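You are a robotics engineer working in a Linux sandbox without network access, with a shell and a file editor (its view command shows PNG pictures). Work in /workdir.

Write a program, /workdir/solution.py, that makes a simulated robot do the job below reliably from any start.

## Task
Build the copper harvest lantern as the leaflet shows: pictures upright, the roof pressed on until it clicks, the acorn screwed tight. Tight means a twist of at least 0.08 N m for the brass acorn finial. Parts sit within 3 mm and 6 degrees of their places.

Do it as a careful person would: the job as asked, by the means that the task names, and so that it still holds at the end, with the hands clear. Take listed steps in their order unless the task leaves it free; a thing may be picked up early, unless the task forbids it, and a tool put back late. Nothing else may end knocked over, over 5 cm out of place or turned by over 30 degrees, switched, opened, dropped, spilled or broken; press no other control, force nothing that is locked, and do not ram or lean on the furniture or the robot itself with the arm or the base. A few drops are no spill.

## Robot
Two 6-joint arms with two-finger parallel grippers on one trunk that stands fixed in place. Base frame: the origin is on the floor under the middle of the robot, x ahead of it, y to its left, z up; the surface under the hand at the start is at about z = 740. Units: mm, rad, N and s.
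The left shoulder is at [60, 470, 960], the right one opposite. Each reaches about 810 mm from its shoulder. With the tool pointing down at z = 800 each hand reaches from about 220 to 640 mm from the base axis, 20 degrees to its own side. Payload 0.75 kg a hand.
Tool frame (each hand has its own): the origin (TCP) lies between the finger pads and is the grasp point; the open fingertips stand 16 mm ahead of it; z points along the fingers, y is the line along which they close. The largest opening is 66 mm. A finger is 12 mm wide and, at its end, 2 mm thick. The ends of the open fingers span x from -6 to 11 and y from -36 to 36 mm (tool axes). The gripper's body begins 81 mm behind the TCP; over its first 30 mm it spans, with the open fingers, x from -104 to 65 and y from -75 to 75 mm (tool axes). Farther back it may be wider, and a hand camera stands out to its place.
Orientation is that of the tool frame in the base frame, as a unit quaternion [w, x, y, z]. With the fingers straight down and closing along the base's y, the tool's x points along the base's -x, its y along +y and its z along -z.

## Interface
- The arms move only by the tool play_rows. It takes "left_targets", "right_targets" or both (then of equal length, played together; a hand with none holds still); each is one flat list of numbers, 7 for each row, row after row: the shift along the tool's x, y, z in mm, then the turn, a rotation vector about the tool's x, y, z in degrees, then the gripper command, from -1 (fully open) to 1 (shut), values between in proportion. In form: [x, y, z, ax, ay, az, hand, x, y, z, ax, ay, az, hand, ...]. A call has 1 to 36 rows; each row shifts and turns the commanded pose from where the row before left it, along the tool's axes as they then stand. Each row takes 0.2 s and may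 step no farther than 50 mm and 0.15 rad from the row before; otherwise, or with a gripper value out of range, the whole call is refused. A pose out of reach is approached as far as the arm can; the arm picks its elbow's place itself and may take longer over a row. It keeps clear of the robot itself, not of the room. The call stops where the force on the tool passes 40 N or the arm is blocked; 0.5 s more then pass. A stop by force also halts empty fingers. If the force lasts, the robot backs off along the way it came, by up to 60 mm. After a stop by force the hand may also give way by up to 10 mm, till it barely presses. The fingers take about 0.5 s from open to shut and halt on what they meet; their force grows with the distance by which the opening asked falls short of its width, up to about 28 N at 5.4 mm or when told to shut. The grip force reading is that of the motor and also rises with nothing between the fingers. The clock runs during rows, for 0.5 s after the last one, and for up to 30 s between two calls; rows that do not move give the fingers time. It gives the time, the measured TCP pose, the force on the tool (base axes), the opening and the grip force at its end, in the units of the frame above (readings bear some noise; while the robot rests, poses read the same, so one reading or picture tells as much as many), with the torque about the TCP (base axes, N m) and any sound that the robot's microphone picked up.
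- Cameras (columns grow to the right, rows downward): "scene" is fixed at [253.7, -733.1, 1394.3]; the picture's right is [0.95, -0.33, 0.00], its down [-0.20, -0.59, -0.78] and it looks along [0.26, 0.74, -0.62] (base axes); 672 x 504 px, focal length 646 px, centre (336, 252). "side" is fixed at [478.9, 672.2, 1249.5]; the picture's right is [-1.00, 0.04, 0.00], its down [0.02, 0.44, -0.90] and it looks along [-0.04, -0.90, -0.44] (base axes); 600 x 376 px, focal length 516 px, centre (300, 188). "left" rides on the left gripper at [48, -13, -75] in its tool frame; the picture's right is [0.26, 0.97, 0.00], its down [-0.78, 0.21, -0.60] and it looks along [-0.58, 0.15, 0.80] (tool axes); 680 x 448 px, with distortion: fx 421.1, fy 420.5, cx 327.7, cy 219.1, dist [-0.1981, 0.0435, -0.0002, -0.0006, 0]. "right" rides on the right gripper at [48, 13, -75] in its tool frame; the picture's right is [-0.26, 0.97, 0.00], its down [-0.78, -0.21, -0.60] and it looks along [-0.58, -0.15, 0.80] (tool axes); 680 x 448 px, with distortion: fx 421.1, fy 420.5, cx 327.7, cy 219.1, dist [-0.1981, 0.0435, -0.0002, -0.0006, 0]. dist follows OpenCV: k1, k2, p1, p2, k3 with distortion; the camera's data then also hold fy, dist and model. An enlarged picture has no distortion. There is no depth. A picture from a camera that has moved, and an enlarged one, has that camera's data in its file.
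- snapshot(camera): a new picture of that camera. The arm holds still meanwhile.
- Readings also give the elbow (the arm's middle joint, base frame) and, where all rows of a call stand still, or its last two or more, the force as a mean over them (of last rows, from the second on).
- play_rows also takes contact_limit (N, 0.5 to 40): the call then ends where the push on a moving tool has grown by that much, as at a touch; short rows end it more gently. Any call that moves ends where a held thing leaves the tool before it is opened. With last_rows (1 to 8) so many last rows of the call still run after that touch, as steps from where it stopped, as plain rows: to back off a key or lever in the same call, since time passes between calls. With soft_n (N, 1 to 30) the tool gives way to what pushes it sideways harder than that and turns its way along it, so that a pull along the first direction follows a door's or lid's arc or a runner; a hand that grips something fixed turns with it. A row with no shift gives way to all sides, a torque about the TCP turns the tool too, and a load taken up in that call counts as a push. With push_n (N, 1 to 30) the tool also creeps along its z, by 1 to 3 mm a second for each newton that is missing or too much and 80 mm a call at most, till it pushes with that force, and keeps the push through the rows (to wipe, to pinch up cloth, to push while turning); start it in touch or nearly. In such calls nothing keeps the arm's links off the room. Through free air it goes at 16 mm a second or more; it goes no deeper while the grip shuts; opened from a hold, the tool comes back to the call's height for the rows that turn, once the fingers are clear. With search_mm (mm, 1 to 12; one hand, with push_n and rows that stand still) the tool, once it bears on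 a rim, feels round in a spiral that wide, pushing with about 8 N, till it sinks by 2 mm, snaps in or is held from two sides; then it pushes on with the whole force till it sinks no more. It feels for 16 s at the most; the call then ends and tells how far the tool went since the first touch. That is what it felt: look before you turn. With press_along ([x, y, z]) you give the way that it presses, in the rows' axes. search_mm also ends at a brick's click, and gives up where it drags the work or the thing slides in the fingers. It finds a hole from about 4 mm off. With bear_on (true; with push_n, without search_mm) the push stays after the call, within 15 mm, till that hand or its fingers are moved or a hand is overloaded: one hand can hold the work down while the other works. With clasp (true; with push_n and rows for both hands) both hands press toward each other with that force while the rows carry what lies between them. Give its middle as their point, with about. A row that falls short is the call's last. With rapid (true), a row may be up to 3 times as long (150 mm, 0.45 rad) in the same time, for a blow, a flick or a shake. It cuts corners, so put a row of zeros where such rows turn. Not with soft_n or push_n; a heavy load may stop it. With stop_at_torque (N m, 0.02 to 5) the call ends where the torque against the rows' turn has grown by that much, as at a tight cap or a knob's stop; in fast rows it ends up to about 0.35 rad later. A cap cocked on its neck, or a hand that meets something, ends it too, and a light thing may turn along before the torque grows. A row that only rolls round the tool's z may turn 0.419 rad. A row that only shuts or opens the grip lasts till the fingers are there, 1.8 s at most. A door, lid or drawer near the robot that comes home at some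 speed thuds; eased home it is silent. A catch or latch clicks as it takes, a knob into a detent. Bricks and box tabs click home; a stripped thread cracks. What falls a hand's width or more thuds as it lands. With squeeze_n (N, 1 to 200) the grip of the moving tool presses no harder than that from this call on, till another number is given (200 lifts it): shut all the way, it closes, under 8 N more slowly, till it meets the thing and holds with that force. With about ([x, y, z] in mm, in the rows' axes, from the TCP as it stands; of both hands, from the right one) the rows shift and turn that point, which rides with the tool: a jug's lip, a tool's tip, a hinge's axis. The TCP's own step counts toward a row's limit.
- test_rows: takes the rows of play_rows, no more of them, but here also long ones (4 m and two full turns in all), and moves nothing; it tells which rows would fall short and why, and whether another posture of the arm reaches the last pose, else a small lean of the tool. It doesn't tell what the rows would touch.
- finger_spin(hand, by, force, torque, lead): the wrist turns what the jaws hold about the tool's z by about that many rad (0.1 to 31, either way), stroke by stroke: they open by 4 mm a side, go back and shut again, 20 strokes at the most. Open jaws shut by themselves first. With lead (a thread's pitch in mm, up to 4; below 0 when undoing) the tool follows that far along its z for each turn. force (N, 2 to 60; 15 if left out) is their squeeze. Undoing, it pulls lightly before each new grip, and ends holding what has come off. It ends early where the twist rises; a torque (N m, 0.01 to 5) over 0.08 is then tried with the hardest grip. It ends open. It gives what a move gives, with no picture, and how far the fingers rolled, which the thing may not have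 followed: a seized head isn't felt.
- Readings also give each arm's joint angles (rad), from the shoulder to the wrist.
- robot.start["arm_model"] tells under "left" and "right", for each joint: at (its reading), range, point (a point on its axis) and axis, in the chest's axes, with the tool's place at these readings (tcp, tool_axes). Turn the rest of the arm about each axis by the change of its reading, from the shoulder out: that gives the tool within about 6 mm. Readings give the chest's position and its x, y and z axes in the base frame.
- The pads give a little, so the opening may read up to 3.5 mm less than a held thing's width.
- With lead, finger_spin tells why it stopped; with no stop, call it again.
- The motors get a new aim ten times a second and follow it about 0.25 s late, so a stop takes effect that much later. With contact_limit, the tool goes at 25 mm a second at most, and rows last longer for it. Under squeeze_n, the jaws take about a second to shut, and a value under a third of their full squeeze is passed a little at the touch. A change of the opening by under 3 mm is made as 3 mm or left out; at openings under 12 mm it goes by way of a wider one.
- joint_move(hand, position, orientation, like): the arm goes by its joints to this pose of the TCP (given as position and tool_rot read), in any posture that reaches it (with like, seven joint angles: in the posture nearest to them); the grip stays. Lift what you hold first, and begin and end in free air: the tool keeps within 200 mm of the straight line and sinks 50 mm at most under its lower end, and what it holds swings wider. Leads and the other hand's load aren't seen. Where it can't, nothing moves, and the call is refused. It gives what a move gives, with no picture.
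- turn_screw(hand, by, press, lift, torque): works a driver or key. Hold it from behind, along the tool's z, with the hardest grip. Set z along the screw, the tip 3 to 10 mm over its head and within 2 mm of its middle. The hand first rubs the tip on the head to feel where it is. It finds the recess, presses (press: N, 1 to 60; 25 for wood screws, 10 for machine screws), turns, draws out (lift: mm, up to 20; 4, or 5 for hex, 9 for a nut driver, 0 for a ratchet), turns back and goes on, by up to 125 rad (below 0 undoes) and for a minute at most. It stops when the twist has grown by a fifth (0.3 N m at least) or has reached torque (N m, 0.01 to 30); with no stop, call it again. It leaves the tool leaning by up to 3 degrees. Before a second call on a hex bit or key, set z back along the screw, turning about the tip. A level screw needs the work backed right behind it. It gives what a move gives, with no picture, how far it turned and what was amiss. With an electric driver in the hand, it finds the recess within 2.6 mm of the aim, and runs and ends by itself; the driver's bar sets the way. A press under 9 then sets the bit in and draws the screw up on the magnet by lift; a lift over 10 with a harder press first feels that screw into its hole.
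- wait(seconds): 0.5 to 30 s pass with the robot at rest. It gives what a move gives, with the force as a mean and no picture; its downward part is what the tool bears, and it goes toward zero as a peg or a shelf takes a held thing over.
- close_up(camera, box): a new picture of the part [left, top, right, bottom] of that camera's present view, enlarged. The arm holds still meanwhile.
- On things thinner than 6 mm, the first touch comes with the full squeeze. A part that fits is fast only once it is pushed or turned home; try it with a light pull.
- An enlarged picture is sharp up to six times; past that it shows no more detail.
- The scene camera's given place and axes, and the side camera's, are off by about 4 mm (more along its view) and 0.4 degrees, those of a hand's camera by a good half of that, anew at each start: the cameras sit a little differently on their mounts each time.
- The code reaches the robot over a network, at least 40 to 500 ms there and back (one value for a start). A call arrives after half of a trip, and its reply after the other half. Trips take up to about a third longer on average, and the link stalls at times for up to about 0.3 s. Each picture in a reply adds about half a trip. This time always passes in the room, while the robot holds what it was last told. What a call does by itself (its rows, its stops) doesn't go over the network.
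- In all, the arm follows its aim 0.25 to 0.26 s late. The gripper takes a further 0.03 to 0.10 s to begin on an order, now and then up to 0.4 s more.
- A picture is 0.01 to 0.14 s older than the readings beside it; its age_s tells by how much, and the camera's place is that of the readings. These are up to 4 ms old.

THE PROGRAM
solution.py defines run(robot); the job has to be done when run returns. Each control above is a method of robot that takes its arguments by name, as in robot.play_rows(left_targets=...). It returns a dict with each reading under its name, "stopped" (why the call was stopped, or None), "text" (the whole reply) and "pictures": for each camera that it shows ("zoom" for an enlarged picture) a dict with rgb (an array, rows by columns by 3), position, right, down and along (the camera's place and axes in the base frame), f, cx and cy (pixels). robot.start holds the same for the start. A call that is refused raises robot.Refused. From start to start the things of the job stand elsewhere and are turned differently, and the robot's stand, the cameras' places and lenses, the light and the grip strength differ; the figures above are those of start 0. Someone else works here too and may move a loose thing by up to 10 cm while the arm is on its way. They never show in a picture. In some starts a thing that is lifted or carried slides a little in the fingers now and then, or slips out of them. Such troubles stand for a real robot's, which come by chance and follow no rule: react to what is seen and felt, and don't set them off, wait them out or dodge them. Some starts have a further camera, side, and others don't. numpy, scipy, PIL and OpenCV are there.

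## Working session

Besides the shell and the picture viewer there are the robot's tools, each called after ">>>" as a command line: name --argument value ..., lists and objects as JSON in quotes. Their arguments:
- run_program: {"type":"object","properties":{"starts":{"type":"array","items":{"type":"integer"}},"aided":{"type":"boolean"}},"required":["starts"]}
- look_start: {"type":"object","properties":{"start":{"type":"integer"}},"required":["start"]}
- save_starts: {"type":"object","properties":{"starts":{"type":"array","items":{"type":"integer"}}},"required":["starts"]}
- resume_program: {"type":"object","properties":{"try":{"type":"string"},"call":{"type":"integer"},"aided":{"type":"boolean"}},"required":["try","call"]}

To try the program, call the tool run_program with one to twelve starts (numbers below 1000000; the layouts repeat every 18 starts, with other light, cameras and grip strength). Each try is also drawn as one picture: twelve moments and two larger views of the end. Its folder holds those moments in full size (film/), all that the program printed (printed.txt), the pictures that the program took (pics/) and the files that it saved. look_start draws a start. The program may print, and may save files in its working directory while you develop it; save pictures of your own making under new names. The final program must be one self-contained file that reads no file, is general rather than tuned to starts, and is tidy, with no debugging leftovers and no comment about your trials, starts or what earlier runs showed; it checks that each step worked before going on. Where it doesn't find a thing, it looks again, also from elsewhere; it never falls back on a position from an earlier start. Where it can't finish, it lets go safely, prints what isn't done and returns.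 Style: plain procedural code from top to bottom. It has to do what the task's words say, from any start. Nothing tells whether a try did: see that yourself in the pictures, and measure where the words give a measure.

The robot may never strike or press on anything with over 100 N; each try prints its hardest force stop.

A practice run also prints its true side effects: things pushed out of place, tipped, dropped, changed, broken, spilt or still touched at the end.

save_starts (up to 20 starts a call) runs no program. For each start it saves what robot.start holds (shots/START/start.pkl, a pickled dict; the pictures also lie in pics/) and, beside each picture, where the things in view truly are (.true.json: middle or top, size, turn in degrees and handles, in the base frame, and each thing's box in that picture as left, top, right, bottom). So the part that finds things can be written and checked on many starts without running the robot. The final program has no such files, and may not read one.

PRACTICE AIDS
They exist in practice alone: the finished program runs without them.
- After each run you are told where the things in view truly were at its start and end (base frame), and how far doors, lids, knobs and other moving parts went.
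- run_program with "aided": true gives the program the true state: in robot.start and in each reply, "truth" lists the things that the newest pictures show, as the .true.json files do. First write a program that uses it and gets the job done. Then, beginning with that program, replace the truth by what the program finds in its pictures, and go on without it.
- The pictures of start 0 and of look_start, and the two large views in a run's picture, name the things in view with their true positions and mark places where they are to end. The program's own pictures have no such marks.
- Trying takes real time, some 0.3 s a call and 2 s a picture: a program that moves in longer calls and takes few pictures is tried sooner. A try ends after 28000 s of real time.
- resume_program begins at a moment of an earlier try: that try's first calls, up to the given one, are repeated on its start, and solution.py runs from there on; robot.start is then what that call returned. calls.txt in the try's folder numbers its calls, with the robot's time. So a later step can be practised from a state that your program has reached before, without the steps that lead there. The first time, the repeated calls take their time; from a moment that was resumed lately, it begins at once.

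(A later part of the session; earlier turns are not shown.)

```bash
cd /workdir && cat src/30_*.py src/40_*.py
```

```text
# ---------------------------------------------------------------- shapes

BASE_TOP, COLLAR_TOP, POST_TOP = 16.0, 21.6, 128.0
PANE_HEIGHT, SLOT_FLOOR, SLOTS = 110.0, 8.0, (-57, -19, 19, 57)
PANE_HALF = {"wide": 44.3, "narrow": 32.3}
CHIMNEY_TOP, STUD_TOP = 56.2, 65.0
VOXEL, AURA = 2.0, 40.0


def solid(corners):
    """A convex solid: its face planes, and its edges with the normals on both sides."""
    corners = np.array(corners, float)
    hull = ConvexHull(corners)
    faces = hull.equations
    edges = [(*corners[np.delete(hull.simplices[f], k)], faces[f, :3], faces[g, :3])
             for f, near in enumerate(hull.neighbors) for k, g in enumerate(near)
             if g > f and faces[f, :3] @ faces[g, :3] < 0.99999]
    low, high = corners.min(0), corners.max(0)
    return Record(planes=faces[np.unique(faces.round(4), axis=0, return_index=True)[1]], edges=edges,
                  corners=corners, low=low, high=high, centre=(low + high) / 2, radius=length(high - low) / 2)


def block(xs, ys, zs, chamfer=(0, 0)):
    """A box whose top may be drawn in by a chamfer (inset, height)."""
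    levels = ((zs[0], 0), (zs[1] - chamfer[1], 0), (zs[1], chamfer[0]))
    return solid([(x, y, z) for z, inset in levels
                  for x in (min(xs) + inset, max(xs) - inset) for y in (min(ys) + inset, max(ys) - inset)])


def lathe(profile, sides=40, sector=(0, 2 * np.pi)):
    return solid([(r * np.cos(a), r * np.sin(a), z) for r, z in profile for a in np.linspace(*sector, sides + 1)])


def hoop(profile, sides=28):
    return [lathe(profile, 1, 2 * np.pi * np.array([k, k + 1]) / sides) for k in range(sides)]


def depth(one, points):
    """How far each point lies outside a solid; below zero inside."""
    return (points @ one.planes[:, :3].T + one.planes[:, 3]).max(-1)


def edge_points(solids, spacing=2.5):
    """Points along those edges of the solids that are edges of their union too."""
    rows = []
    for owner, one in enumerate(solids):
        for a, b, first, second in one.edges:
            count = max(1, round(length(b - a) / spacing))
            rows += [(*(a + (b - a) * t), *unit(b - a), *first, *second, length(b - a) / count / spacing, owner)
                     for t in (np.arange(count) + 0.5) / count]
    points, along, first, second, weight, owners = np.split(np.array(rows), [3, 6, 9, 12, 13], axis=1)
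    cosine = (first * second).sum(1, keepdims=True)

    def covered(normal, other, height):
        probes = points + 0.3 * unit(other - cosine * normal) + height * normal
        return np.any([(depth(one, probes) < 0) & (owners[:, 0] != k) for k, one in enumerate(solids)], axis=0)

    past_first, past_second = covered(first, second, -0.1), covered(second, first, -0.1)
    keep = ((covered(first, second, 0.1) | ~past_first) & (covered(second, first, 0.1) | ~past_second)
            & ~(past_first & past_second))
    first, second = np.where(past_second[:, None], second, first), np.where(past_first[:, None], first, second)
    return Record(points=points[keep], along=along[keep], first=first[keep], second=second[keep],
                  weight=np.minimum(weight[keep, 0], 1), sharp=cosine[keep, 0] < 0.8)


def thinned(points, spacing):
    return points[np.unique(np.floor(points / spacing), axis=0, return_index=True)[1]]


def make_shape(solids, colour, turns, rests=(np.eye(4),), filling=()):
    """A thing's shape: edges to match, a field of distances, and points in its body and on its skin.

    It looks the same in so many turns about its axis (0 if round), and lies on a table in its rests.
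    """
    bulk = solids + list(filling)
    low, high = np.min([s.low for s in bulk], axis=0), np.max([s.high for s in bulk], axis=0)
    corner = VOXEL * np.floor((low - AURA) / VOXEL)
    grid = np.stack(np.meshgrid(*[np.arange(a, b + AURA, VOXEL) for a, b in zip(corner, high)], indexing="ij"), -1)
    full = np.zeros(grid.shape[:3], bool)
    for one in bulk:
        box = tuple(slice(int(a), int(b) + 2) for a, b in zip((one.low - corner) / VOXEL, (one.high - corner) / VOXEL))
        full[box] |= depth(one, grid[box]) < 0.8
    field = ndimage.distance_transform_edt(~full, VOXEL) - ndimage.distance_transform_edt(full, VOXEL) + VOXEL * full
    skin = grid[full & ~ndimage.binary_erosion(full)]
    return Record(solids=solids, bulk=bulk, edges=edge_points(solids), colour=np.array(colour), turns=turns,
                  rests=rests, low=low, high=high, centre=(low + high) / 2, radius=length(high - low) / 2,
                  corner=corner, field=field.astype(np.float32), skin=thinned(skin, 6), body=grid[full])


def frame_solids():
    arc = [(1 - np.cos(a), 1 - np.sin(a)) for a in np.radians([0, 30, 60, 90])]
    solids = [solid([(a * (62 - 2.6 * max(i, u)), b * (50 - 2.6 * max(i, v)), z) for a in SIGNS for b in SIGNS
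                     for u, v in ((0, 0.6), (0.6, 0)) for i, j in arc for z in (2.6 * j, BASE_TOP - 2.6 * j)])]
    for a, b in product(SIGNS, SIGNS):
        for xs, ys in (((45.7, 55), (33.7, 43)), ((41.1, 45.7), (38.4, 43)),
                       ((50.4, 55), (29.1, 33.7)), ((41.1, 45.7), (29.1, 33.7))):
            solids.append(block(a * np.array(xs), b * np.array(ys), (BASE_TOP, POST_TOP), (0.85, 4)))
    return solids + hoop([(r, z) for r in (20.8, 24.6) for z in (BASE_TOP, COLLAR_TOP)])


def roof_solids():
    levels = ((59.5, 47.5, 0), (59.5, 47.5, 9.8), (18.2, 18.2, 33.3))
    return [solid([(a * x, b * y, z) for x, y, z in levels for a in SIGNS for b in SIGNS]),
            block((-17.6, 17.6), (-17.6, 17.6), (32.3, CHIMNEY_TOP)),
            lathe([(2.4, CHIMNEY_TOP), (2.4, STUD_TOP)], 12)]


def holder_solids():
    ys = [-75] + [y + side for y in SLOTS for side in (-2.7, 2.7)] + [75]
    return [block((-55, 55), (-75, 75), (0, SLOT_FLOOR))] + [
        block((-55, 55), rib, (SLOT_FLOOR, 24)) for rib in zip(ys[::2], ys[1::2])]


def pane_shape(half):
    top, faces = PANE_HEIGHT, (-1.8, 1.8)
    border = [block(xs, faces, zs) for xs, zs in (((-half, 7 - half), (0, top)), ((half - 7, half), (0, top)),
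                                                  ((7 - half, half - 7), (0, 7)), ((7 - half, half - 7), (top - 7, top)))]
    return make_shape(border, (-0.6, 0.42, 0.42), 2, [shift(y=top / 2, z=1.8) @ spin(x=np.pi / 2)],
                      [block((7 - half, half - 7), (-0.9, 0.9), (7, top - 7))])


def loaded_holder():
    """A stand-in for the holder while its panes are not known yet: narrow and wide ones in turn."""
    panes = [block((-half, half), (y - 1.8, y + 1.8), (SLOT_FLOOR, SLOT_FLOOR + PANE_HEIGHT))
             for y, half in zip(SLOTS, 2 * sorted(PANE_HALF.values()))]
    return make_shape(holder_solids() + panes, (-0.5, 0.33, 0.4), 1)


def make_shapes():
    """Colours are brightness, red over green and green over blue, as logarithms against the table."""
    upright = np.eye(4)
    candle = [lathe([(20, 0), (20, 72.5)]), lathe([(1.5, 71.5), (5, 81), (3.5, 87.5), (0, 94.5)], 16)]
    ring = hoop([(28.3, 2.1), (28.3, 9.6), (25.3, 11.6), (22.4, 9.6), (22.4, 2.1), (25.3, 0.1)])
    acorn = [lathe([(10, 0), (13.25, 2.3), (13.25, 12.3)], 24),
             lathe([(12, 12.3), (12, 17), (10.4, 25.2), (5.7, 31), (0, 36.2)], 24)]
    return {"frame": make_shape(frame_solids(), (-0.93, 0.36, 0.27), 2),
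            "roof": make_shape(roof_solids(), (-0.7, 0.57, 0.47), 2),
            "holder": make_shape(holder_solids(), (-0.4, 0.24, 0.38), 2), "loaded holder": loaded_holder(),
            "candle": make_shape(candle, (-0.1, 0.12, 0.23), 0, [upright, shift(-36, 0, 20) @ spin(y=np.pi / 2)]),
            "ring": make_shape(ring, (-0.9, 0.33, 0.1), 0),
            "acorn": make_shape(acorn, (-0.55, 0.26, 0.88), 0, [shift(-17, 0, 14.3) @ spin(y=1.69), upright]),
            "wide": pane_shape(PANE_HALF["wide"]), "narrow": pane_shape(PANE_HALF["narrow"])}


SHAPES = make_shapes()


def new_thing(name, kind, place, where="table"):
    """Where a thing is: on the "table", in the "holder", in a "hand" or in the "lantern"."""
    return Record(name=name, kind=kind, shape=SHAPES[kind], pose=place, where=where,
                  astray=False, seat=None, home=None)


def moved(thing, place):
    """A stand-in for the thing at another pose."""
    return Record(**{**vars(thing), "pose": place})


def middle(thing):
    return carry(thing.pose, thing.shape.centre)


def riders(thing):
    """The things that move along with this one."""
    place = {"frame": "lantern", "holder": "holder"}.get(thing.kind)
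    return [other for other in things.values() if other.where == place]


# ---------------------------------------------------------------- pictures

VIEW_PLAY = ([0.4] * 3, [0.001] * 3)
ON_TABLE = ([8, 8, 0.3], [0.002, 0.002, 0.15])
GOOD, FAIR = 0.62, 0.5


def camera_pose(view, error=None):
    camera = view.camera
    error = camera.error.value if error is None else error
    if camera.name not in arms:
        return view.given @ motion(error)
    return tool_pose(camera, view.q, error) @ motion(error[12:]) @ camera.mount


def pixels(view, points):
    seen = (points - view.pose[:3, 3]) @ view.pose[:3, :3]
    return seen[..., :2] / np.maximum(seen[..., 2:], 1) * view.focal + view.centre


def in_picture(view, spots, border=4):
    return ((spots > border) & (spots < view.size - 1 - border)).all(-1)


def sample(image, spots):
    spots = np.atleast_3d(spots.astype(np.float32).T).T
    return cv2.remap(image, spots[..., 0], spots[..., 1], cv2.INTER_LINEAR, borderMode=cv2.BORDER_REPLICATE)


def table_colour(view):
    """The colour of the table: what is bright and cool among the pixels where the table must be."""
    spots = pixels(view, np.array(list(product(range(230, 680, 8), range(-450, 550, 8), [TABLE]))))
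    seen = np.log(sample(view.rgb, spots[in_picture(view, spots)])[0])
    seen = seen[seen.mean(1) > np.percentile(seen.mean(1), 92) - 0.45]
    warmth = seen[:, 0] - seen[:, 2]
    return np.median(seen[warmth <= np.percentile(warmth, 60)], axis=0)


def tint(view):
    """Each pixel's brightness, red over green and green over blue, as logarithms against the table."""
    return cv2.transform(np.log(view.rgb) - view.camera.table, np.array([[1 / 3] * 3, [1, -1, 0], [0, 1, -1]]))


def make_view(name, picture):
    """A picture without distortion with its camera, where it shows the robot, and where its colours cool off."""
    camera = cameras[name]
    rgb = np.asarray(picture["rgb"], np.float32)
    view = Record(camera=camera, given=picture_pose(picture), play=unknown(*VIEW_PLAY), size=np.array(rgb.shape[1::-1]),
                  focal=np.array([picture["f"], picture.get("fy", picture["f"])]),
                  centre=np.array([picture["cx"], picture["cy"]]) - 0.5)
    if "dist" in picture:
        lens = np.array([[view.focal[0], 0, view.centre[0]], [0, view.focal[1], view.centre[1]], [0, 0, 1]])
        rgb = cv2.undistort(rgb, lens, np.array(picture["dist"], float))
    if name in arms:
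        view.q = read_joints(camera, inverse(camera.offset) @ view.given @ inverse(camera.mount))
    view.pose = camera_pose(view)
    view.rgb = cv2.GaussianBlur(rgb, (0, 0), 0.8) + 12
    if camera.table is None:
        camera.table, camera.wide = table_colour(view), view
    colours = tint(view)
    warmth = colours[..., 1] + colours[..., 2]
    view.robot = ((colours[..., 0] < -0.7) & (warmth < 0.3)).astype(np.float32)
    blur = max(1.2, 1.8 * view.focal[0] / length(view.pose[:3, 3] - (420, 0, TABLE)))
    cooling = -blur * np.dstack(np.gradient(cv2.GaussianBlur(warmth * (1 - view.robot), (0, 0), blur))[::-1])
    view.cooling = (cooling / (length(cooling)[..., None] + 0.05)).astype(np.float32)
    return view


def snapshot(name):
    return make_view(name, robot.snapshot(camera=name)["pictures"][name])


def present_view(name):
    """A camera's whole field of view as it is placed now, without a picture."""
    wide = cameras[name].wide
    view = Record(camera=wide.camera, given=wide.given, q=arms[name].q if name in arms else None,
                  focal=wide.focal, centre=wide.centre, size=wide.size)
    view.pose = camera_pose(view)
    return view


def close_up(name, points, margin=25):
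    """An enlarged picture that shows these points with a margin in mm."""
    view = present_view(name)
    spots = pixels(view, points)
    reach = margin * view.focal[0] / length(points.mean(0) - view.pose[:3, 3])
    box = np.r_[np.clip(spots.min(0) - reach, 0, view.size - 60), np.clip(spots.max(0) + reach, 60, view.size)]
    box[2:] = np.maximum(box[2:], box[:2] + 60)
    return make_view(name, robot.close_up(camera=name, box=box.round().astype(int).tolist())["pictures"]["zoom"])


# ---------------------------------------------------------------- fitting shapes to edges

def hidden(solids, eye, points, beyond=-0.4):
    """Which lines of sight from the eye to the points, and so far beyond, pass through a solid."""
    rays, ends = unit(points - eye), length(points - eye) + beyond
    result = np.zeros(len(points), bool)
    for one in solids:
        centre = one.centre - eye
        near = np.nonzero(~result & (centre @ centre - (rays @ centre) ** 2 < one.radius ** 2))[0]
        if len(near):
            rate = rays[near] @ one.planes[:, :3].T + 1e-12
            meet = -(one.planes[:, :3] @ eye + one.planes[:, 3] + 0.05) / rate
            result[near] = (np.where(rate < 0, meet, 0).max(1)
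                            < np.minimum(np.where(rate > 0, meet, np.inf).min(1), ends[near]))
    return result


def hidden_by(others, eye, points, beyond=-0.4):
    result = np.zeros(len(points), bool)
    rays = unit(points - eye)
    for other in others:
        centre = middle(other) - eye
        near = np.nonzero(~result & (centre @ centre - (rays @ centre) ** 2 < other.shape.radius ** 2))[0]
        if len(near):
            back = inverse(other.pose)
            result[near] = hidden(other.shape.bulk, carry(back, eye), carry(back, points[near]), beyond)
    return result


def others_than(thing):
    return [other for other in things.values() if other.name != thing.name]


def outline(view, thing):
    """The thing's edge points that the view should show, with their normals in the picture."""
    edges, solids = thing.shape.edges, thing.shape.bulk
    eye = carry(inverse(thing.pose), view.pose[:3, 3])
    rays = unit(eye - edges.points)
    first, second = (rays * edges.first).sum(1), (rays * edges.second).sum(1)
    rim = (first > 0) != (second > 0)
    points = carry(thing.pose, edges.points)
    index = np.nonzero((rim | ((first > 0.1) & (second > 0.1) & edges.sharp))
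                       & in_picture(view, pixels(view, points)))[0]
    index = index[::1 + len(index) // 900]
    outward = edges.first + edges.second
    index = index[~hidden(solids, eye, edges.points[index] + 0.1 * outward[index])]
    index = index[~hidden_by(others_than(thing), view.pose[:3, 3], points[index])]
    rays, outward = rays[index], outward[index]
    across = np.cross(edges.along[index], rays)
    weight = edges.weight[index] * length(across)
    across = unit(np.where(edges.sharp[index, None], across * np.sign((across * outward).sum(1))[:, None],
                           outward - (outward * rays).sum(1)[:, None] * rays))
    outer = rim[index] & ~hidden(solids, eye, edges.points[index] + 1.5 * across, 2000)
    return Record(view=view, thing=thing, points=edges.points[index], outer=outer, weight=weight,
                  normals=unit((across @ thing.pose[:3, :3].T @ view.pose[:3, :3])[:, :2]),
                  scale=view.focal[0] / length(eye - thing.shape.centre))


def match(view, thing, reach):
    """Seeks each edge point along its normal, up to reach mm away; None if too little shows.

    From afar only the outer edges count, where the thing's warm colour gives way to a cooler one.
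    """
    found = outline(view, thing)
    if len(found.points) < 8:
        return None
    spots, normals = pixels(view, carry(thing.pose, found.points)), found.normals
    found.weight = found.weight * (sample(view.robot, spots - normals * max(2, found.scale))[0] < 0.5)
    span = int(np.ceil(max(2, reach * found.scale)))
    steps = np.arange(-span - 2, span + 3)
    lines = spots[:, None] + steps[:, None] * normals[:, None]
    sideways = normals[:, None, ::-1] * [-1.5, 1.5]
    colours = (sample(view.rgb, lines - sideways) + sample(view.rgb, lines) + sample(view.rgb, lines + sideways)) / 3
    rise = length(colours[:, 2:] - colours[:, :-2]) / 2 / colours.mean((1, 2))[:, None]
    if reach > 2.5:
        warmth = np.log(colours[..., 0] / colours[..., 2])
        cooling = (warmth[:, :-2] - warmth[:, 2:]) / 2
        rise = np.where(cooling > 0.012, np.minimum(rise, 6 * cooling), 0) * found.outer[:, None]
    peaks = (rise[:, 1:-1] >= rise[:, :-2]) & (rise[:, 1:-1] > rise[:, 2:])
    merit = peaks * np.sqrt(rise[:, 1:-1]) * np.exp(-(steps[2:-2] / span) ** 2)
    best = merit.argmax(1)
    before, top, after = (rise[np.arange(len(best)), best + k] for k in range(3))
    found.offsets = steps[2:-2][best] + np.clip((before - after) / np.minimum(2 * (before + after) - 4 * top, -1e-9), -0.5, 0.5)
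    found.spots = spots + found.offsets[:, None] * normals
    found.strength = (merit.max(1) > 0) * np.clip((top - 0.02) / 0.05, 0, 1)
    found.reach = reach
    return found


def loosen(thing, sigma=ON_TABLE, pivot=None):
    """Lets the next fit move the thing, by about sigma along and about the axes of the pivot."""
    thing.play = unknown(*sigma)
    thing.pivot = pose(middle(thing)) if pivot is None else pivot
    thing.prior = inverse(thing.pivot) @ thing.pose
    return thing


def adjust(matches, loose, calibrate=False):
    """One step of least squares on the loose things, the views and, if asked, the calibration."""
    views = list({id(m.view): m.view for m in matches}.values())
    unknowns = [item.play for item in loose + views] + [c.error for c in cameras.values() if calibrate]
    ends = np.cumsum([len(u.sigma) for u in unknowns])
    columns = {id(u): np.arange(end - len(u.sigma), end) for u, end in zip(unknowns, ends)}
    firmness = np.concatenate([1 / u.sigma ** 2 for u in unknowns])
    chains = {}
    for view in views:
        firmness[columns[id(view.play)]] /= 1 + np.sum((view.play.value / view.play.sigma) ** 2) / 30
        chains[id(view)] = chain = np.zeros((6, ends[-1]))
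        chain[:, columns[id(view.play)]] = np.eye(6)
        if calibrate:
            error, here = view.camera.error, camera_pose(view)
            chain[:, columns[id(error)]] = slopes(lambda e: between(here, camera_pose(view, e)), error.value)
    normal, pull = np.diag(firmness), firmness * np.concatenate([u.value for u in unknowns])
    for m in matches:
        view, thing = m.view, m.thing
        seen = carry(inverse(view.pose) @ thing.pose, m.points)
        miss = ((seen[:, :2] / seen[:, 2:] * view.focal + view.centre - m.spots) * m.normals).sum(1)
        gain = m.normals * view.focal / seen[:, 2:]
        gain = np.c_[gain, -(gain * seen[:, :2]).sum(1) / seen[:, 2]]
        rows, chain = -np.c_[gain, np.cross(seen, gain)], chains[id(view)]
        if any(thing is other for other in loose):
            to_pivot = inverse(thing.pivot) @ view.pose
            gain = gain @ to_pivot[:3, :3].T
            rows = np.c_[rows, gain, np.cross(carry(to_pivot, seen), gain)]
            chain = np.r_[chain, np.eye(ends[-1])[columns[id(thing.play)]]]
        noise = max(0.5, 0.25 * m.scale)
        weight = m.weight * m.strength / (1 + (miss / max(1.5 * noise, 0.4 * m.reach * m.scale)) ** 2) ** 2 / (8 * noise ** 2)
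        normal += chain.T @ (rows.T @ (rows * weight[:, None])) @ chain
        pull += chain.T @ (rows.T @ (weight * miss))
    step = np.linalg.solve(normal, pull)
    for u in unknowns:
        u.value = u.value - step[columns[id(u)]]
    for thing in loose:
        thing.pose = thing.pivot @ motion(thing.play.value) @ thing.prior
    for view in views:
        view.pose = camera_pose(view) @ motion(view.play.value)


def match_all(views, shown, reach):
    matches = (match(view, thing, reach) for view in views for thing in shown)
    return [m for m in matches if m is not None]


def fit(views, loose, fixed=(), reaches=(6, 4, 2.5, 1.5, 1.2)):
    """Moves the loose things onto the edges in the views; the fixed ones only steady the views."""
    for reach in reaches:
        matches = match_all(views, [*loose, *fixed], reach)
        for _ in range(2 if matches else 0):
            adjust(matches, loose)


def agreement(views, shown):
    """The share of the things' outer edges in sight that the pictures bear out."""
    hits, total = 0.0, 6.0
    for m in match_all(views, shown, 2.6):
        weight = m.weight * m.outer
        hits += (weight * np.minimum(2 * m.strength, 1))[np.abs(m.offsets) < max(1.0, 0.8 * m.scale)].sum()
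        total += weight.sum()
    return hits / total


def evidence(views, thing):
    """How many of the thing's edge points, inner ones too, lie on edges in the views, and how many show."""
    hits, total = 0.0, 6.0
    for m in match_all(views, [thing], 1.2):
        hits += (m.weight * np.minimum(2 * m.strength, 1))[np.abs(m.offsets) < max(0.8, 0.5 * m.scale)].sum()
        total += m.weight.sum()
    return hits, total


def support(views, thing):
    hits, total = evidence(views, thing)
    return hits / total


def showing(views, thing):
    """How well the views show a thing: by its outer edges against the table, or by all its edges."""
    return max(agreement(views, [thing]), support(views, thing))


# ---------------------------------------------------------------- finding things

CELL = 4.0
AREA_X, AREA_Y = np.arange(188, 760, CELL), np.arange(-580, 620, CELL)


def plane_map(view, image, z):
    """The image laid onto the level plane at this height, a pixel for each cell of the area."""
    cells = np.array([[0, CELL, AREA_X[0]], [CELL, 0, AREA_Y[0]], [0, 0, z]]) - np.outer(view.pose[:3, 3], [0, 0, 1])
    lens = np.array([[view.focal[0], 0, view.centre[0]], [0, view.focal[1], view.centre[1]], [0, 0, 1]])
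    warp = lens @ view.pose[:3, :3].T @ cells
    laid = cv2.warpPerspective(image, warp, (len(AREA_Y), len(AREA_X)), flags=cv2.INTER_LINEAR | cv2.WARP_INVERSE_MAP)
    ahead = warp[2, 0] * np.arange(len(AREA_Y)) + warp[2, 1] * np.arange(len(AREA_X))[:, None] + warp[2, 2] > 30
    return laid * ahead[..., None]


def likeness(view, thing):
    """For each pixel, how far it speaks for the thing (-1 to 1), and whether it could show it."""
    def near(colour, spread):
        return np.exp(-0.5 * (((colours - np.float32(colour)) / np.float32(spread)) ** 2).sum(-1))

    colours = tint(view)
    own = near(thing.shape.colour, (0.4, 0.12, 0.17))
    share = own / (own + 3 * near((-0.15, 0, 0), (0.35, 0.05, 0.06)) + 0.06)
    free = 1 - view.robot
    for other in others_than(thing):
        for one in other.shape.bulk:
            corners = pixels(view, carry(other.pose, one.corners))
            if in_picture(view, corners, -300).all():
                cv2.fillConvexPoly(free, cv2.convexHull(corners.round().astype(np.int32)), 0)
    return np.dstack([(2 * share - 1) * free, free]).astype(np.float32)


def likely_places(thing, views, count=7):
    """The poses on the table at which most of the thing's body would show its colour."""
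    shape, images, levels, guesses = thing.shape, [likeness(view, thing) for view in views], {}, []
    body = shape.body[np.random.default_rng(0).choice(len(shape.body), 60)]
    body = np.r_[body, shape.skin[::max(1, len(shape.skin) // 40)]]
    for rest in shape.rests:
        round_one = shape.turns == 0 and rest[2, 2] > 0.9
        for yaw in np.radians([0] if round_one else np.arange(0, 360 / max(shape.turns, 1), 10)):
            score = 0
            for x, y, z in carry(spin(z=yaw) @ rest, body):
                z = 6 * round(z / 6)
                if z not in levels:
                    both = sum(plane_map(view, image, TABLE + z) for view, image in zip(views, images))
                    levels[z] = np.pad(both[..., 0] / (both[..., 1] + 0.2 + 0.15 * len(views)), 30, constant_values=-1)
                i, j = 30 + round(x / CELL), 30 + round(y / CELL)
                score = score + levels[z][i:i + len(AREA_X), j:j + len(AREA_Y)]
            for i, j in np.argwhere((score == ndimage.maximum_filter(score, 7)) & (score > -0.2 * len(body)) & (score != 0)):
                guesses.append((score[i, j], on_table(AREA_X[i], AREA_Y[j], yaw) @ rest))
    places = []
    for _, place in sorted(guesses, key=lambda guess: -guess[0])[:400]:
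        if not any(alike(shape, place, other, 14, 0.45) for other in places):
            places.append(place)
    return places[:count]


def gap_between(shape, a, b):
    """By how many mm and rad two poses of a shape differ, leaving its symmetry aside."""
    distance = length(carry(a, shape.centre) - carry(b, shape.centre))
    if shape.turns == 0:
        return distance, np.arccos(np.clip(a[:3, 2] @ b[:3, 2], -1, 1))
    return distance, min(length(between(a @ spin(z=yaw), b)[3:]) for yaw in (0, np.pi)[:shape.turns])


def alike(shape, a, b, distance, angle):
    gap = gap_between(shape, a, b)
    return gap[0] < distance and gap[1] < angle


def best_views(thing, views, count=3):
    """The views that show the most of the thing, in the most detail."""
    def merit(view):
        points = carry(thing.pose, thing.shape.skin[::1 + len(thing.shape.skin) // 40])
        spots, eye = pixels(view, points), view.pose[:3, 3]
        clear = in_picture(view, spots) & (sample(view.robot, spots)[0] < 0.5) & ~hidden_by(others_than(thing), eye, points)
        return clear.mean() ** 2 * view.focal[0] / length(middle(thing) - eye)
    return sorted(views, key=merit, reverse=True)[:count]


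def outer_edges(view, thing, most=150):
    """An even sample of the thing's outer edge points in the room, and their normals in the view."""
    found = outline(view, thing)
    chance = found.weight * found.outer
    keep = np.random.default_rng(0).random(len(chance)) < chance * most / max(most, chance.sum())
    return carry(thing.pose, found.points[keep]), found.normals[keep]


def nudge(thing, views, step):
    """Shifts and turns a thing on the table to where its warm colour ends along its outline."""
    centre, shifts = middle(thing), step * np.array(list(product(range(-4, 5), range(-4, 5), [0])))
    upright_round = thing.shape.turns == 0 and thing.pose[2, 2] > 0.9
    yaws = np.zeros(1) if upright_round else np.arange(-4, 5) * min(0.13, step / thing.shape.radius * 1.5)
    scores = np.zeros((len(yaws), len(shifts))) - 0.001 * length(shifts) - 0.01 * np.abs(yaws)[:, None]
    for view in views:
        points, normals = outer_edges(view, thing)
        for k, yaw in enumerate(yaws if len(points) > 4 else []):
            moved = carry(spin(z=yaw), points - centre) + centre + shifts[:, None]
            scores[k] += (sample(view.cooling, pixels(view, moved)) * normals).sum((1, 2))
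    k, i = np.unravel_index(scores.argmax(), scores.shape)
    thing.pose = pose(centre + shifts[i]) @ spin(z=yaws[k]) @ pose(-centre) @ thing.pose


def copy_of(view, slack=1):
    """A view that a trial fit may shift, by so many times its usual play, without harm to the original."""
    return Record(**{**vars(view), "play": Record(value=view.play.value, sigma=slack * view.play.sigma)})


def try_places(thing, places, views, sigma=ON_TABLE, pivot=None, reaches=(4, 3, 2, 1.5)):
    """Fits the thing from each of these poses; gives the best agreement and its pose."""
    results = [(0.0, thing.pose)]
    apart = [other for other in others_than(thing) if not other.astray and pivot is None]
    for place in places:
        trial = moved(thing, place)
        copies = [copy_of(view, 2) for view in best_views(trial, views)]
        for step in (3.5, 1.5) if pivot is None else ():
            nudge(trial, copies, step)
        fit(copies, [loosen(trial, sigma, pivot)], reaches=reaches)
        if distance_to(apart, np.maximum(carry(trial.pose, trial.shape.skin), (-np.inf, -np.inf, TABLE + 8))) > -5:
            results.append((agreement(copies, [trial]), trial.pose))
    return max(results, key=lambda result: result[0])


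def find(name, kind, views, least=FAIR):
    """Seeks a thing all over the table and notes it if it is there."""
    thing = new_thing(name, kind, np.eye(4))
    quality, thing.pose = try_places(thing, likely_places(thing, views), views)
    if quality > least:
        things[name] = thing
    return quality > least
```

```bash
cd /workdir && cat src/50_*.py src/60_*.py
```

```text
# ---------------------------------------------------------------- keeping clear

PLATFORM_FRONT, PLATFORM_TOP, LEAFLET_FOOT = 187.0, 838.0, 685.0
RAISED = np.array([0, -0.3, 1.75, 0, 1.7, 0])
PACE, CLEAR = 42, 22.0


def hull_points(sections, spacing):
    """Points on the skin of a body, given its cross-sections as z, x from, x to, y from, y to."""
    points = []
    for a, b in zip(np.array(sections, float), np.array(sections[1:], float)):
        for t in np.linspace(0, 1, int(abs(b[0] - a[0]) / spacing) + 2):
            z, *box = a + (b - a) * t
            xs, ys = (np.linspace(low, high, int((high - low) / spacing) + 2) for low, high in (box[:2], box[2:]))
            points += [(x, y, z) for x in xs for y in ys if t in (0, 1) or x in xs[[0, -1]] or y in ys[[0, -1]]]
    return np.array(points)


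FINGER = hull_points([(16, -3, 9, 0, 3), (0, -7, 14, 0, 8), (-24, -14, 20, 1, 15),
                      (-48, -28, 28, 4, 26), (-75, -30, 30, 4, 29)], 7)
HAND_BODY = np.vstack([hull_points([(-75, -30, 30, -78, 78), (-105, -30, 30, -78, 78)], 11),
                       hull_points([(-70, 40, 64, -25, 25), (-100, 30, 64, -25, 25)], 11),
                       hull_points([(-90, -104, -45, -28, 28), (-140, -104, -30, -28, 28)], 14),
                       hull_points([(-105, -35, 45, -45, 45), (-240, -40, 40, -45, 45)], 22)])
HAND_BALLS = np.array([(0, 0, -160, 50), (0, 45, -90, 42), (0, -45, -90, 42), (-75, 0, -112, 45), (50, 0, -84, 28)])


def hand_points(opening):
    finger = FINGER + (0, opening / 2, 0)
    return np.vstack([finger, finger * (1, -1, 1), HAND_BODY])


def arm_balls(arm, q, opening=WIDEST):
    """Balls that cover the arm: their centres and radii."""
    elbow, wrist, _ = links(arm, q)
    chain = [arm.shoulder - (0, 0, 120), arm.shoulder, elbow, wrist]
    hand = np.vstack([HAND_BALLS] + [(2, side * (opening / 2 + out), z, radius) for side in SIGNS
                                     for out, z, radius in ((3, 5, 12), (8, -20, 19), (15, -50, 28))])
    centres = [np.linspace(a, b, 7) for a, b in zip(chain, chain[1:])] + [carry(tool_pose(arm, q), hand[:, :3])]
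    return np.vstack(centres), np.r_[[42] * 21, hand[:, 3]]


def blocked(balls, eye, points):
    """Which lines of sight from the eye to the points pass through one of the balls."""
    centres, radii = balls[0] - eye, balls[1]
    along = np.clip(unit(points - eye) @ centres.T, 0, length(points - eye)[:, None])
    return (length(unit(points - eye)[:, None] * along[..., None] - centres) < radii).any(1)


def behind_platform(eye, points):
    """Which lines of sight from the eye to the points meet the robot's platform."""
    share = (PLATFORM_FRONT - eye[0]) / (points[:, 0] - eye[0])
    return (eye[0] < PLATFORM_FRONT) & (eye[2] + share * (points[:, 2] - eye[2]) < PLATFORM_TOP)


def distance_to(others, points):
    """The least distance of the points from these things, up to AURA."""
    least = AURA
    for other in others:
        shape = other.shape
        near = points[length(points - middle(other)) < shape.radius + least]
        cells = np.rint((carry(inverse(other.pose), near) - shape.corner) / VOXEL).astype(int)
        cells = cells[((cells >= 0) & (cells < shape.field.shape)).all(1)]
        least = shape.field[tuple(cells.T)].min(initial=least)
    return least


def distance_to_furniture(points):
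    """The least distance of the points from the robot's platform and from the leaning leaflet."""
    x, _, z = points.T
    return min(np.maximum(x - PLATFORM_FRONT, z - PLATFORM_TOP).min(), (LEAFLET_FOOT + 0.45 * (z - TABLE) - x).min())


def standing():
    return [thing for thing in things.values() if thing.where != "hand"]


def hand_clearance(tool, opening, others):
    points = carry(tool, hand_points(opening))
    return min(distance_to(others, points), distance_to_furniture(points), points[:, 2].min() - TABLE + 4)


def arm_gap(arm, q, other_q):
    (ours, our_radii), (theirs, their_radii) = arm_balls(arm, q, arm.asked), arm_balls(arm.other, other_q, arm.other.asked)
    return (length(ours[:, None] - theirs) - our_radii[:, None] - their_radii).min()


def clearance(arm, q):
    """How far the arm, with what it holds, keeps from everything in this posture."""
    tool = tool_pose(arm, q)
    others = [thing for thing in things.values() if thing is not arm.load]
    least = min(hand_clearance(tool, max(arm.asked, arm.opening), others), arm_gap(arm, q, arm.other.q))
    if arm.load is not None:
        points = carry(tool @ arm.load.held, arm.load.shape.skin)
        least = min(least, distance_to(others, points), distance_to_furniture(points), points[:, 2].min() - TABLE)
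    return least


def raised(q, share):
    """The posture with the arm drawn up by a share of the way, and the wrist following."""
    step = share * (RAISED - q) * (0, 1, 1, 0, 0, 0)
    step[4] = -step.sum()
    return np.clip(q + step, LOWEST, HIGHEST)


def route(arm, goal):
    """Joint readings along a clear way to the goal, or None."""
    start, halfway = arm.q, (arm.q + goal) / 2
    ends = [(tool_pose(arm, q)[:3, 3], min(CLEAR, clearance(arm, q) - 1.5)) for q in (start, goal)]

    def clear(a, b):
        for q in swing(arm, a, b, 22):
            place = tool_pose(arm, q)[:3, 3]
            if clearance(arm, q) < min([CLEAR] + [room + 0.12 * length(place - end) for end, room in ends]):
                return False
        return True

    def lifted(q, step):
        return np.clip(joints_for(arm, pose(step) @ tool_pose(arm, q)), LOWEST, HIGHEST)

    ways = [[]] + [[raised(halfway, share)] for share in (0.25, 0.5)]
    ways += [[raised(start, a), raised(goal, b)] for a, b in ((0.15, 0.15), (0.4, 0.15), (0.15, 0.4), (0.5, 0.5), (1, 1))]
    for _ in range(60):
        leave, arrive = (lifted(q, chance.normal((0, 0, 90), 35)) for q in (start, goal))
        ways.append([leave, *(raised(q + chance.normal(0, 0.15, 6), chance.random()) for q in (leave, arrive)), arrive])
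    for way in ways:
        legs = list(zip([start] + way, way + [goal]))
        if all(clear(a, b) for a, b in legs):
            return [q for a, b in legs for q in swing(arm, a, b, PACE)]
    return None


def travel(arm, goal):
    """Takes the arm to a posture by a clear way, after moving the other arm off if need be."""
    if arm.adrift:
        regain_aim(arm)
    path = route(arm, goal) if arm_gap(arm, goal, arm.other.q) > 15 else None
    if path is None and not at_rest(arm.other) and arm.other.load is None:
        go_to_rest(arm.other)
        path = route(arm, goal)
    if path is None:
        raise Trouble(f"the {arm.name} arm finds no clear way")
    expect_free(follow(arm, path))


def has_lost(arm):
    return arm.load is not None and arm.opening < max(1.5, arm.load.width - 4)


def expect_free(reply):
    if reply["stopped"]:
        raise Trouble(f"a move was stopped: {reply['stopped']}")
    for arm in arms.values():
        if has_lost(arm):
            raise Trouble(f"the {arm.load.name} has left the fingers")


def at_rest(arm):
    return np.abs(arm.q - arm.rest).max() < 0.1


def go_to_rest(arm):
    if not at_rest(arm):
        path = route(arm, arm.rest)
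        if path is None:
            raise Trouble(f"the {arm.name} arm finds no clear way back")
        expect_free(follow(arm, path))


def choose_rest(arm):
    """The posture, out of the way, in which the arm hides the least from the fixed cameras."""
    area = np.array(list(product(range(230, 660, 60), range(-350, 480, 60), (TABLE, TABLE + 130))))
    choices = [np.r_[turn, lean, fold, 0, 1.7, 0] for turn in (-1.0, -1.5, -0.5) for lean, fold in ((-0.3, 1.75), (-0.9, 1.9))]
    return min(choices, key=lambda q: sum((3 if name == "scene" else 1) * blocked(arm_balls(arm, q), camera.eye, area).sum()
                                          for name, camera in cameras.items() if name not in arms))


# ---------------------------------------------------------------- survey and calibration

SURVEY = np.array([[1.38, 1.0, 0.53, -1.1, 2.01, -1.78], [1.1, -0.56, 2.29, -0.71, 0.83, -1.06],
                   [0.05, -0.13, 2.26, 1.01, 1.28, -0.33], [0.09, 0.71, 1.11, 1.01, 2.09, -0.07],
                   [1.29, 0.8, 0.7, -0.3, 1.61, 1.77], [0.06, 0.69, 1.04, 0.88, 1.43, 2.45]])
TURNS = (0.0, -0.3, -0.85, 0.25)
PARTS = ("frame", "roof", "candle", "ring", "acorn")
IN_SLOT = ([6, 0.6, 0.4], [0.05, 0.004, 0.015])
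IN_SEAT = ([3, 3, 2], [0.01, 0.01, 0.05])


def fixed_cameras():
    return [name for name in cameras if name not in arms]


def line_up(view):
    """Turns and shifts the view of an uncalibrated camera onto the things known so far."""
    points, normals = (np.vstack(parts) for parts in zip(*[outer_edges(view, thing) for thing in things.values()]))
    if len(points) < 40:
        return False
    spots, trials = pixels(view, points) - view.centre, []
    span, roll_span = (27, 3) if view.camera.name in arms else (8, 0)
    shifts = 3 * np.array(list(product(range(-span, span + 1), repeat=2)))
    for roll in np.radians(3 * np.arange(-roll_span, roll_span + 1)):
        seen = sample(view.cooling, shifts[:, None] + spots @ spin(z=roll)[:2, :2] + view.centre)
        score = (seen * normals).sum((1, 2))
        across, down = shifts[score.argmax()] / view.focal
        trials.append((score.max(), between(np.eye(4), spin(z=roll) @ spin(down, -across))))
    view.play = unknown([12] * 3, [0.1] * 3)
    view.play.value = max(trials, key=lambda trial: trial[0])[1]
    view.pose = camera_pose(view) @ motion(view.play.value)
    fit([view], [], list(things.values()), (12, 8, 5, 3, 3))
    return agreement([view], things.values()) > 0.45


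def loosen_resting(thing):
    if thing.where == "holder":
        return loosen(thing, IN_SLOT, thing.pose)
    return loosen(thing, IN_SEAT if thing.where == "lantern" else ON_TABLE)


def find_panes(views):
    """Tells which slot of the holder has which kind of pane, and how each pane stands in it."""
    slots = {f"slot {k}": things["holder"].pose @ shift(0, y, SLOT_FLOOR) for k, y in enumerate(SLOTS)}
    things.update({name: new_thing(name, "narrow", place, "holder") for name, place in slots.items()})
    trials = [{kind: try_places(new_thing(name, kind, place), [place], views, IN_SLOT, place) for kind in PANE_HALF}
              for name, place in slots.items()]
    trials.sort(key=lambda trial: trial["narrow"][0] - trial["wide"][0])
    for name in slots:
        del things[name]
    for trial, (kind, order) in zip(trials, product(PANE_HALF, ("first", "second"))):
        name = f"{order} {kind} pane"
        things[name] = new_thing(name, kind, trial[kind][1], "holder")


def calibrate(views, reaches):
    loose = [loosen_resting(thing) for thing in things.values()]
    for reach in reaches:
        matches = match_all(views, loose, reach)
        for _ in range(2):
            adjust(matches, loose, calibrate=True)


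def find_holder(views):
    """Finds the holder together with its panes."""
    if find("holder", "loaded holder", views, 0.45):
        things["holder"] = new_thing("holder", "holder", things["holder"].pose)
        find_panes(views)


def first_calibration(views):
    """Lines each view up with the large things, which show best, and calibrates roughly on them."""
    lined_up = []
    for view in views:
        if things and not line_up(view):
            continue
        if view.camera.name not in arms and len(things) < 2:
            for name, kind, least in (("frame", "frame", 0.7), ("holder", "loaded holder", 0.52), ("roof", "roof", 0.8)):
                if name not in things:
                    find(name, kind, [view], least)
        if things:
            lined_up.append(view)
    loose = [loosen(thing) for thing in things.values()]
    for slack in (20, 10, 4, 2, 1) if things else ():
        matches = match_all(lined_up, loose, 3)
        for view in lined_up:
            view.play.sigma = slack * np.hstack(VIEW_PLAY)
        for _ in range(2):
            adjust(matches, loose, calibrate=True)


def settle_survey(views):
    first_calibration(views)
    for view in views:
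        view.play, view.pose = unknown(*VIEW_PLAY), camera_pose(view)
    calibrate(views, (8, 5, 3))
    things.pop("holder", None)
    find_holder(views)
    for kind in PARTS:
        if kind not in things or agreement(best_views(things[kind], views), [things[kind]]) < GOOD:
            things.pop(kind, None)
            find(kind, kind, views)
    calibrate(views, (2.5, 1.5, 1.2))


def look_around(turn=0.0):
    """Pictures of the table from the fixed cameras and, from many sides, from the free hands."""
    free = [arm for arm in arms.values() if arm.load is None]
    for arm in free:
        go_to_rest(arm)
    views = [snapshot(name) for name in fixed_cameras()]
    for arm in free:
        for q in SURVEY + (turn, 0, 0, 0, 0, 0):
            path = route(arm, q) if clearance(arm, q) > CLEAR else None
            if path:
                expect_free(follow(arm, path))
                views.append(snapshot(arm.name))
        go_to_rest(arm)
    return views


def survey():
    """Finds all the things and calibrates the arms on them."""
    for arm in arms.values():
        arm.rest = choose_rest(arm)
        high = np.r_[arm.q[0], RAISED[1:]]
        expect_free(follow(arm, swing(arm, arm.q, high, PACE) + swing(arm, high, arm.rest, PACE)))
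        regain_aim(arm)
    views = []
    for turn in TURNS:
        views = views[-14:] + look_around(turn)
        settle_survey(views)
        missing = [kind for kind in (*PARTS, "holder") if kind not in things]
        if not missing:
            things["holder"].home = things["holder"].pose
            return
        things.clear()
    raise Trouble(f"not found: {', '.join(missing)}")
```

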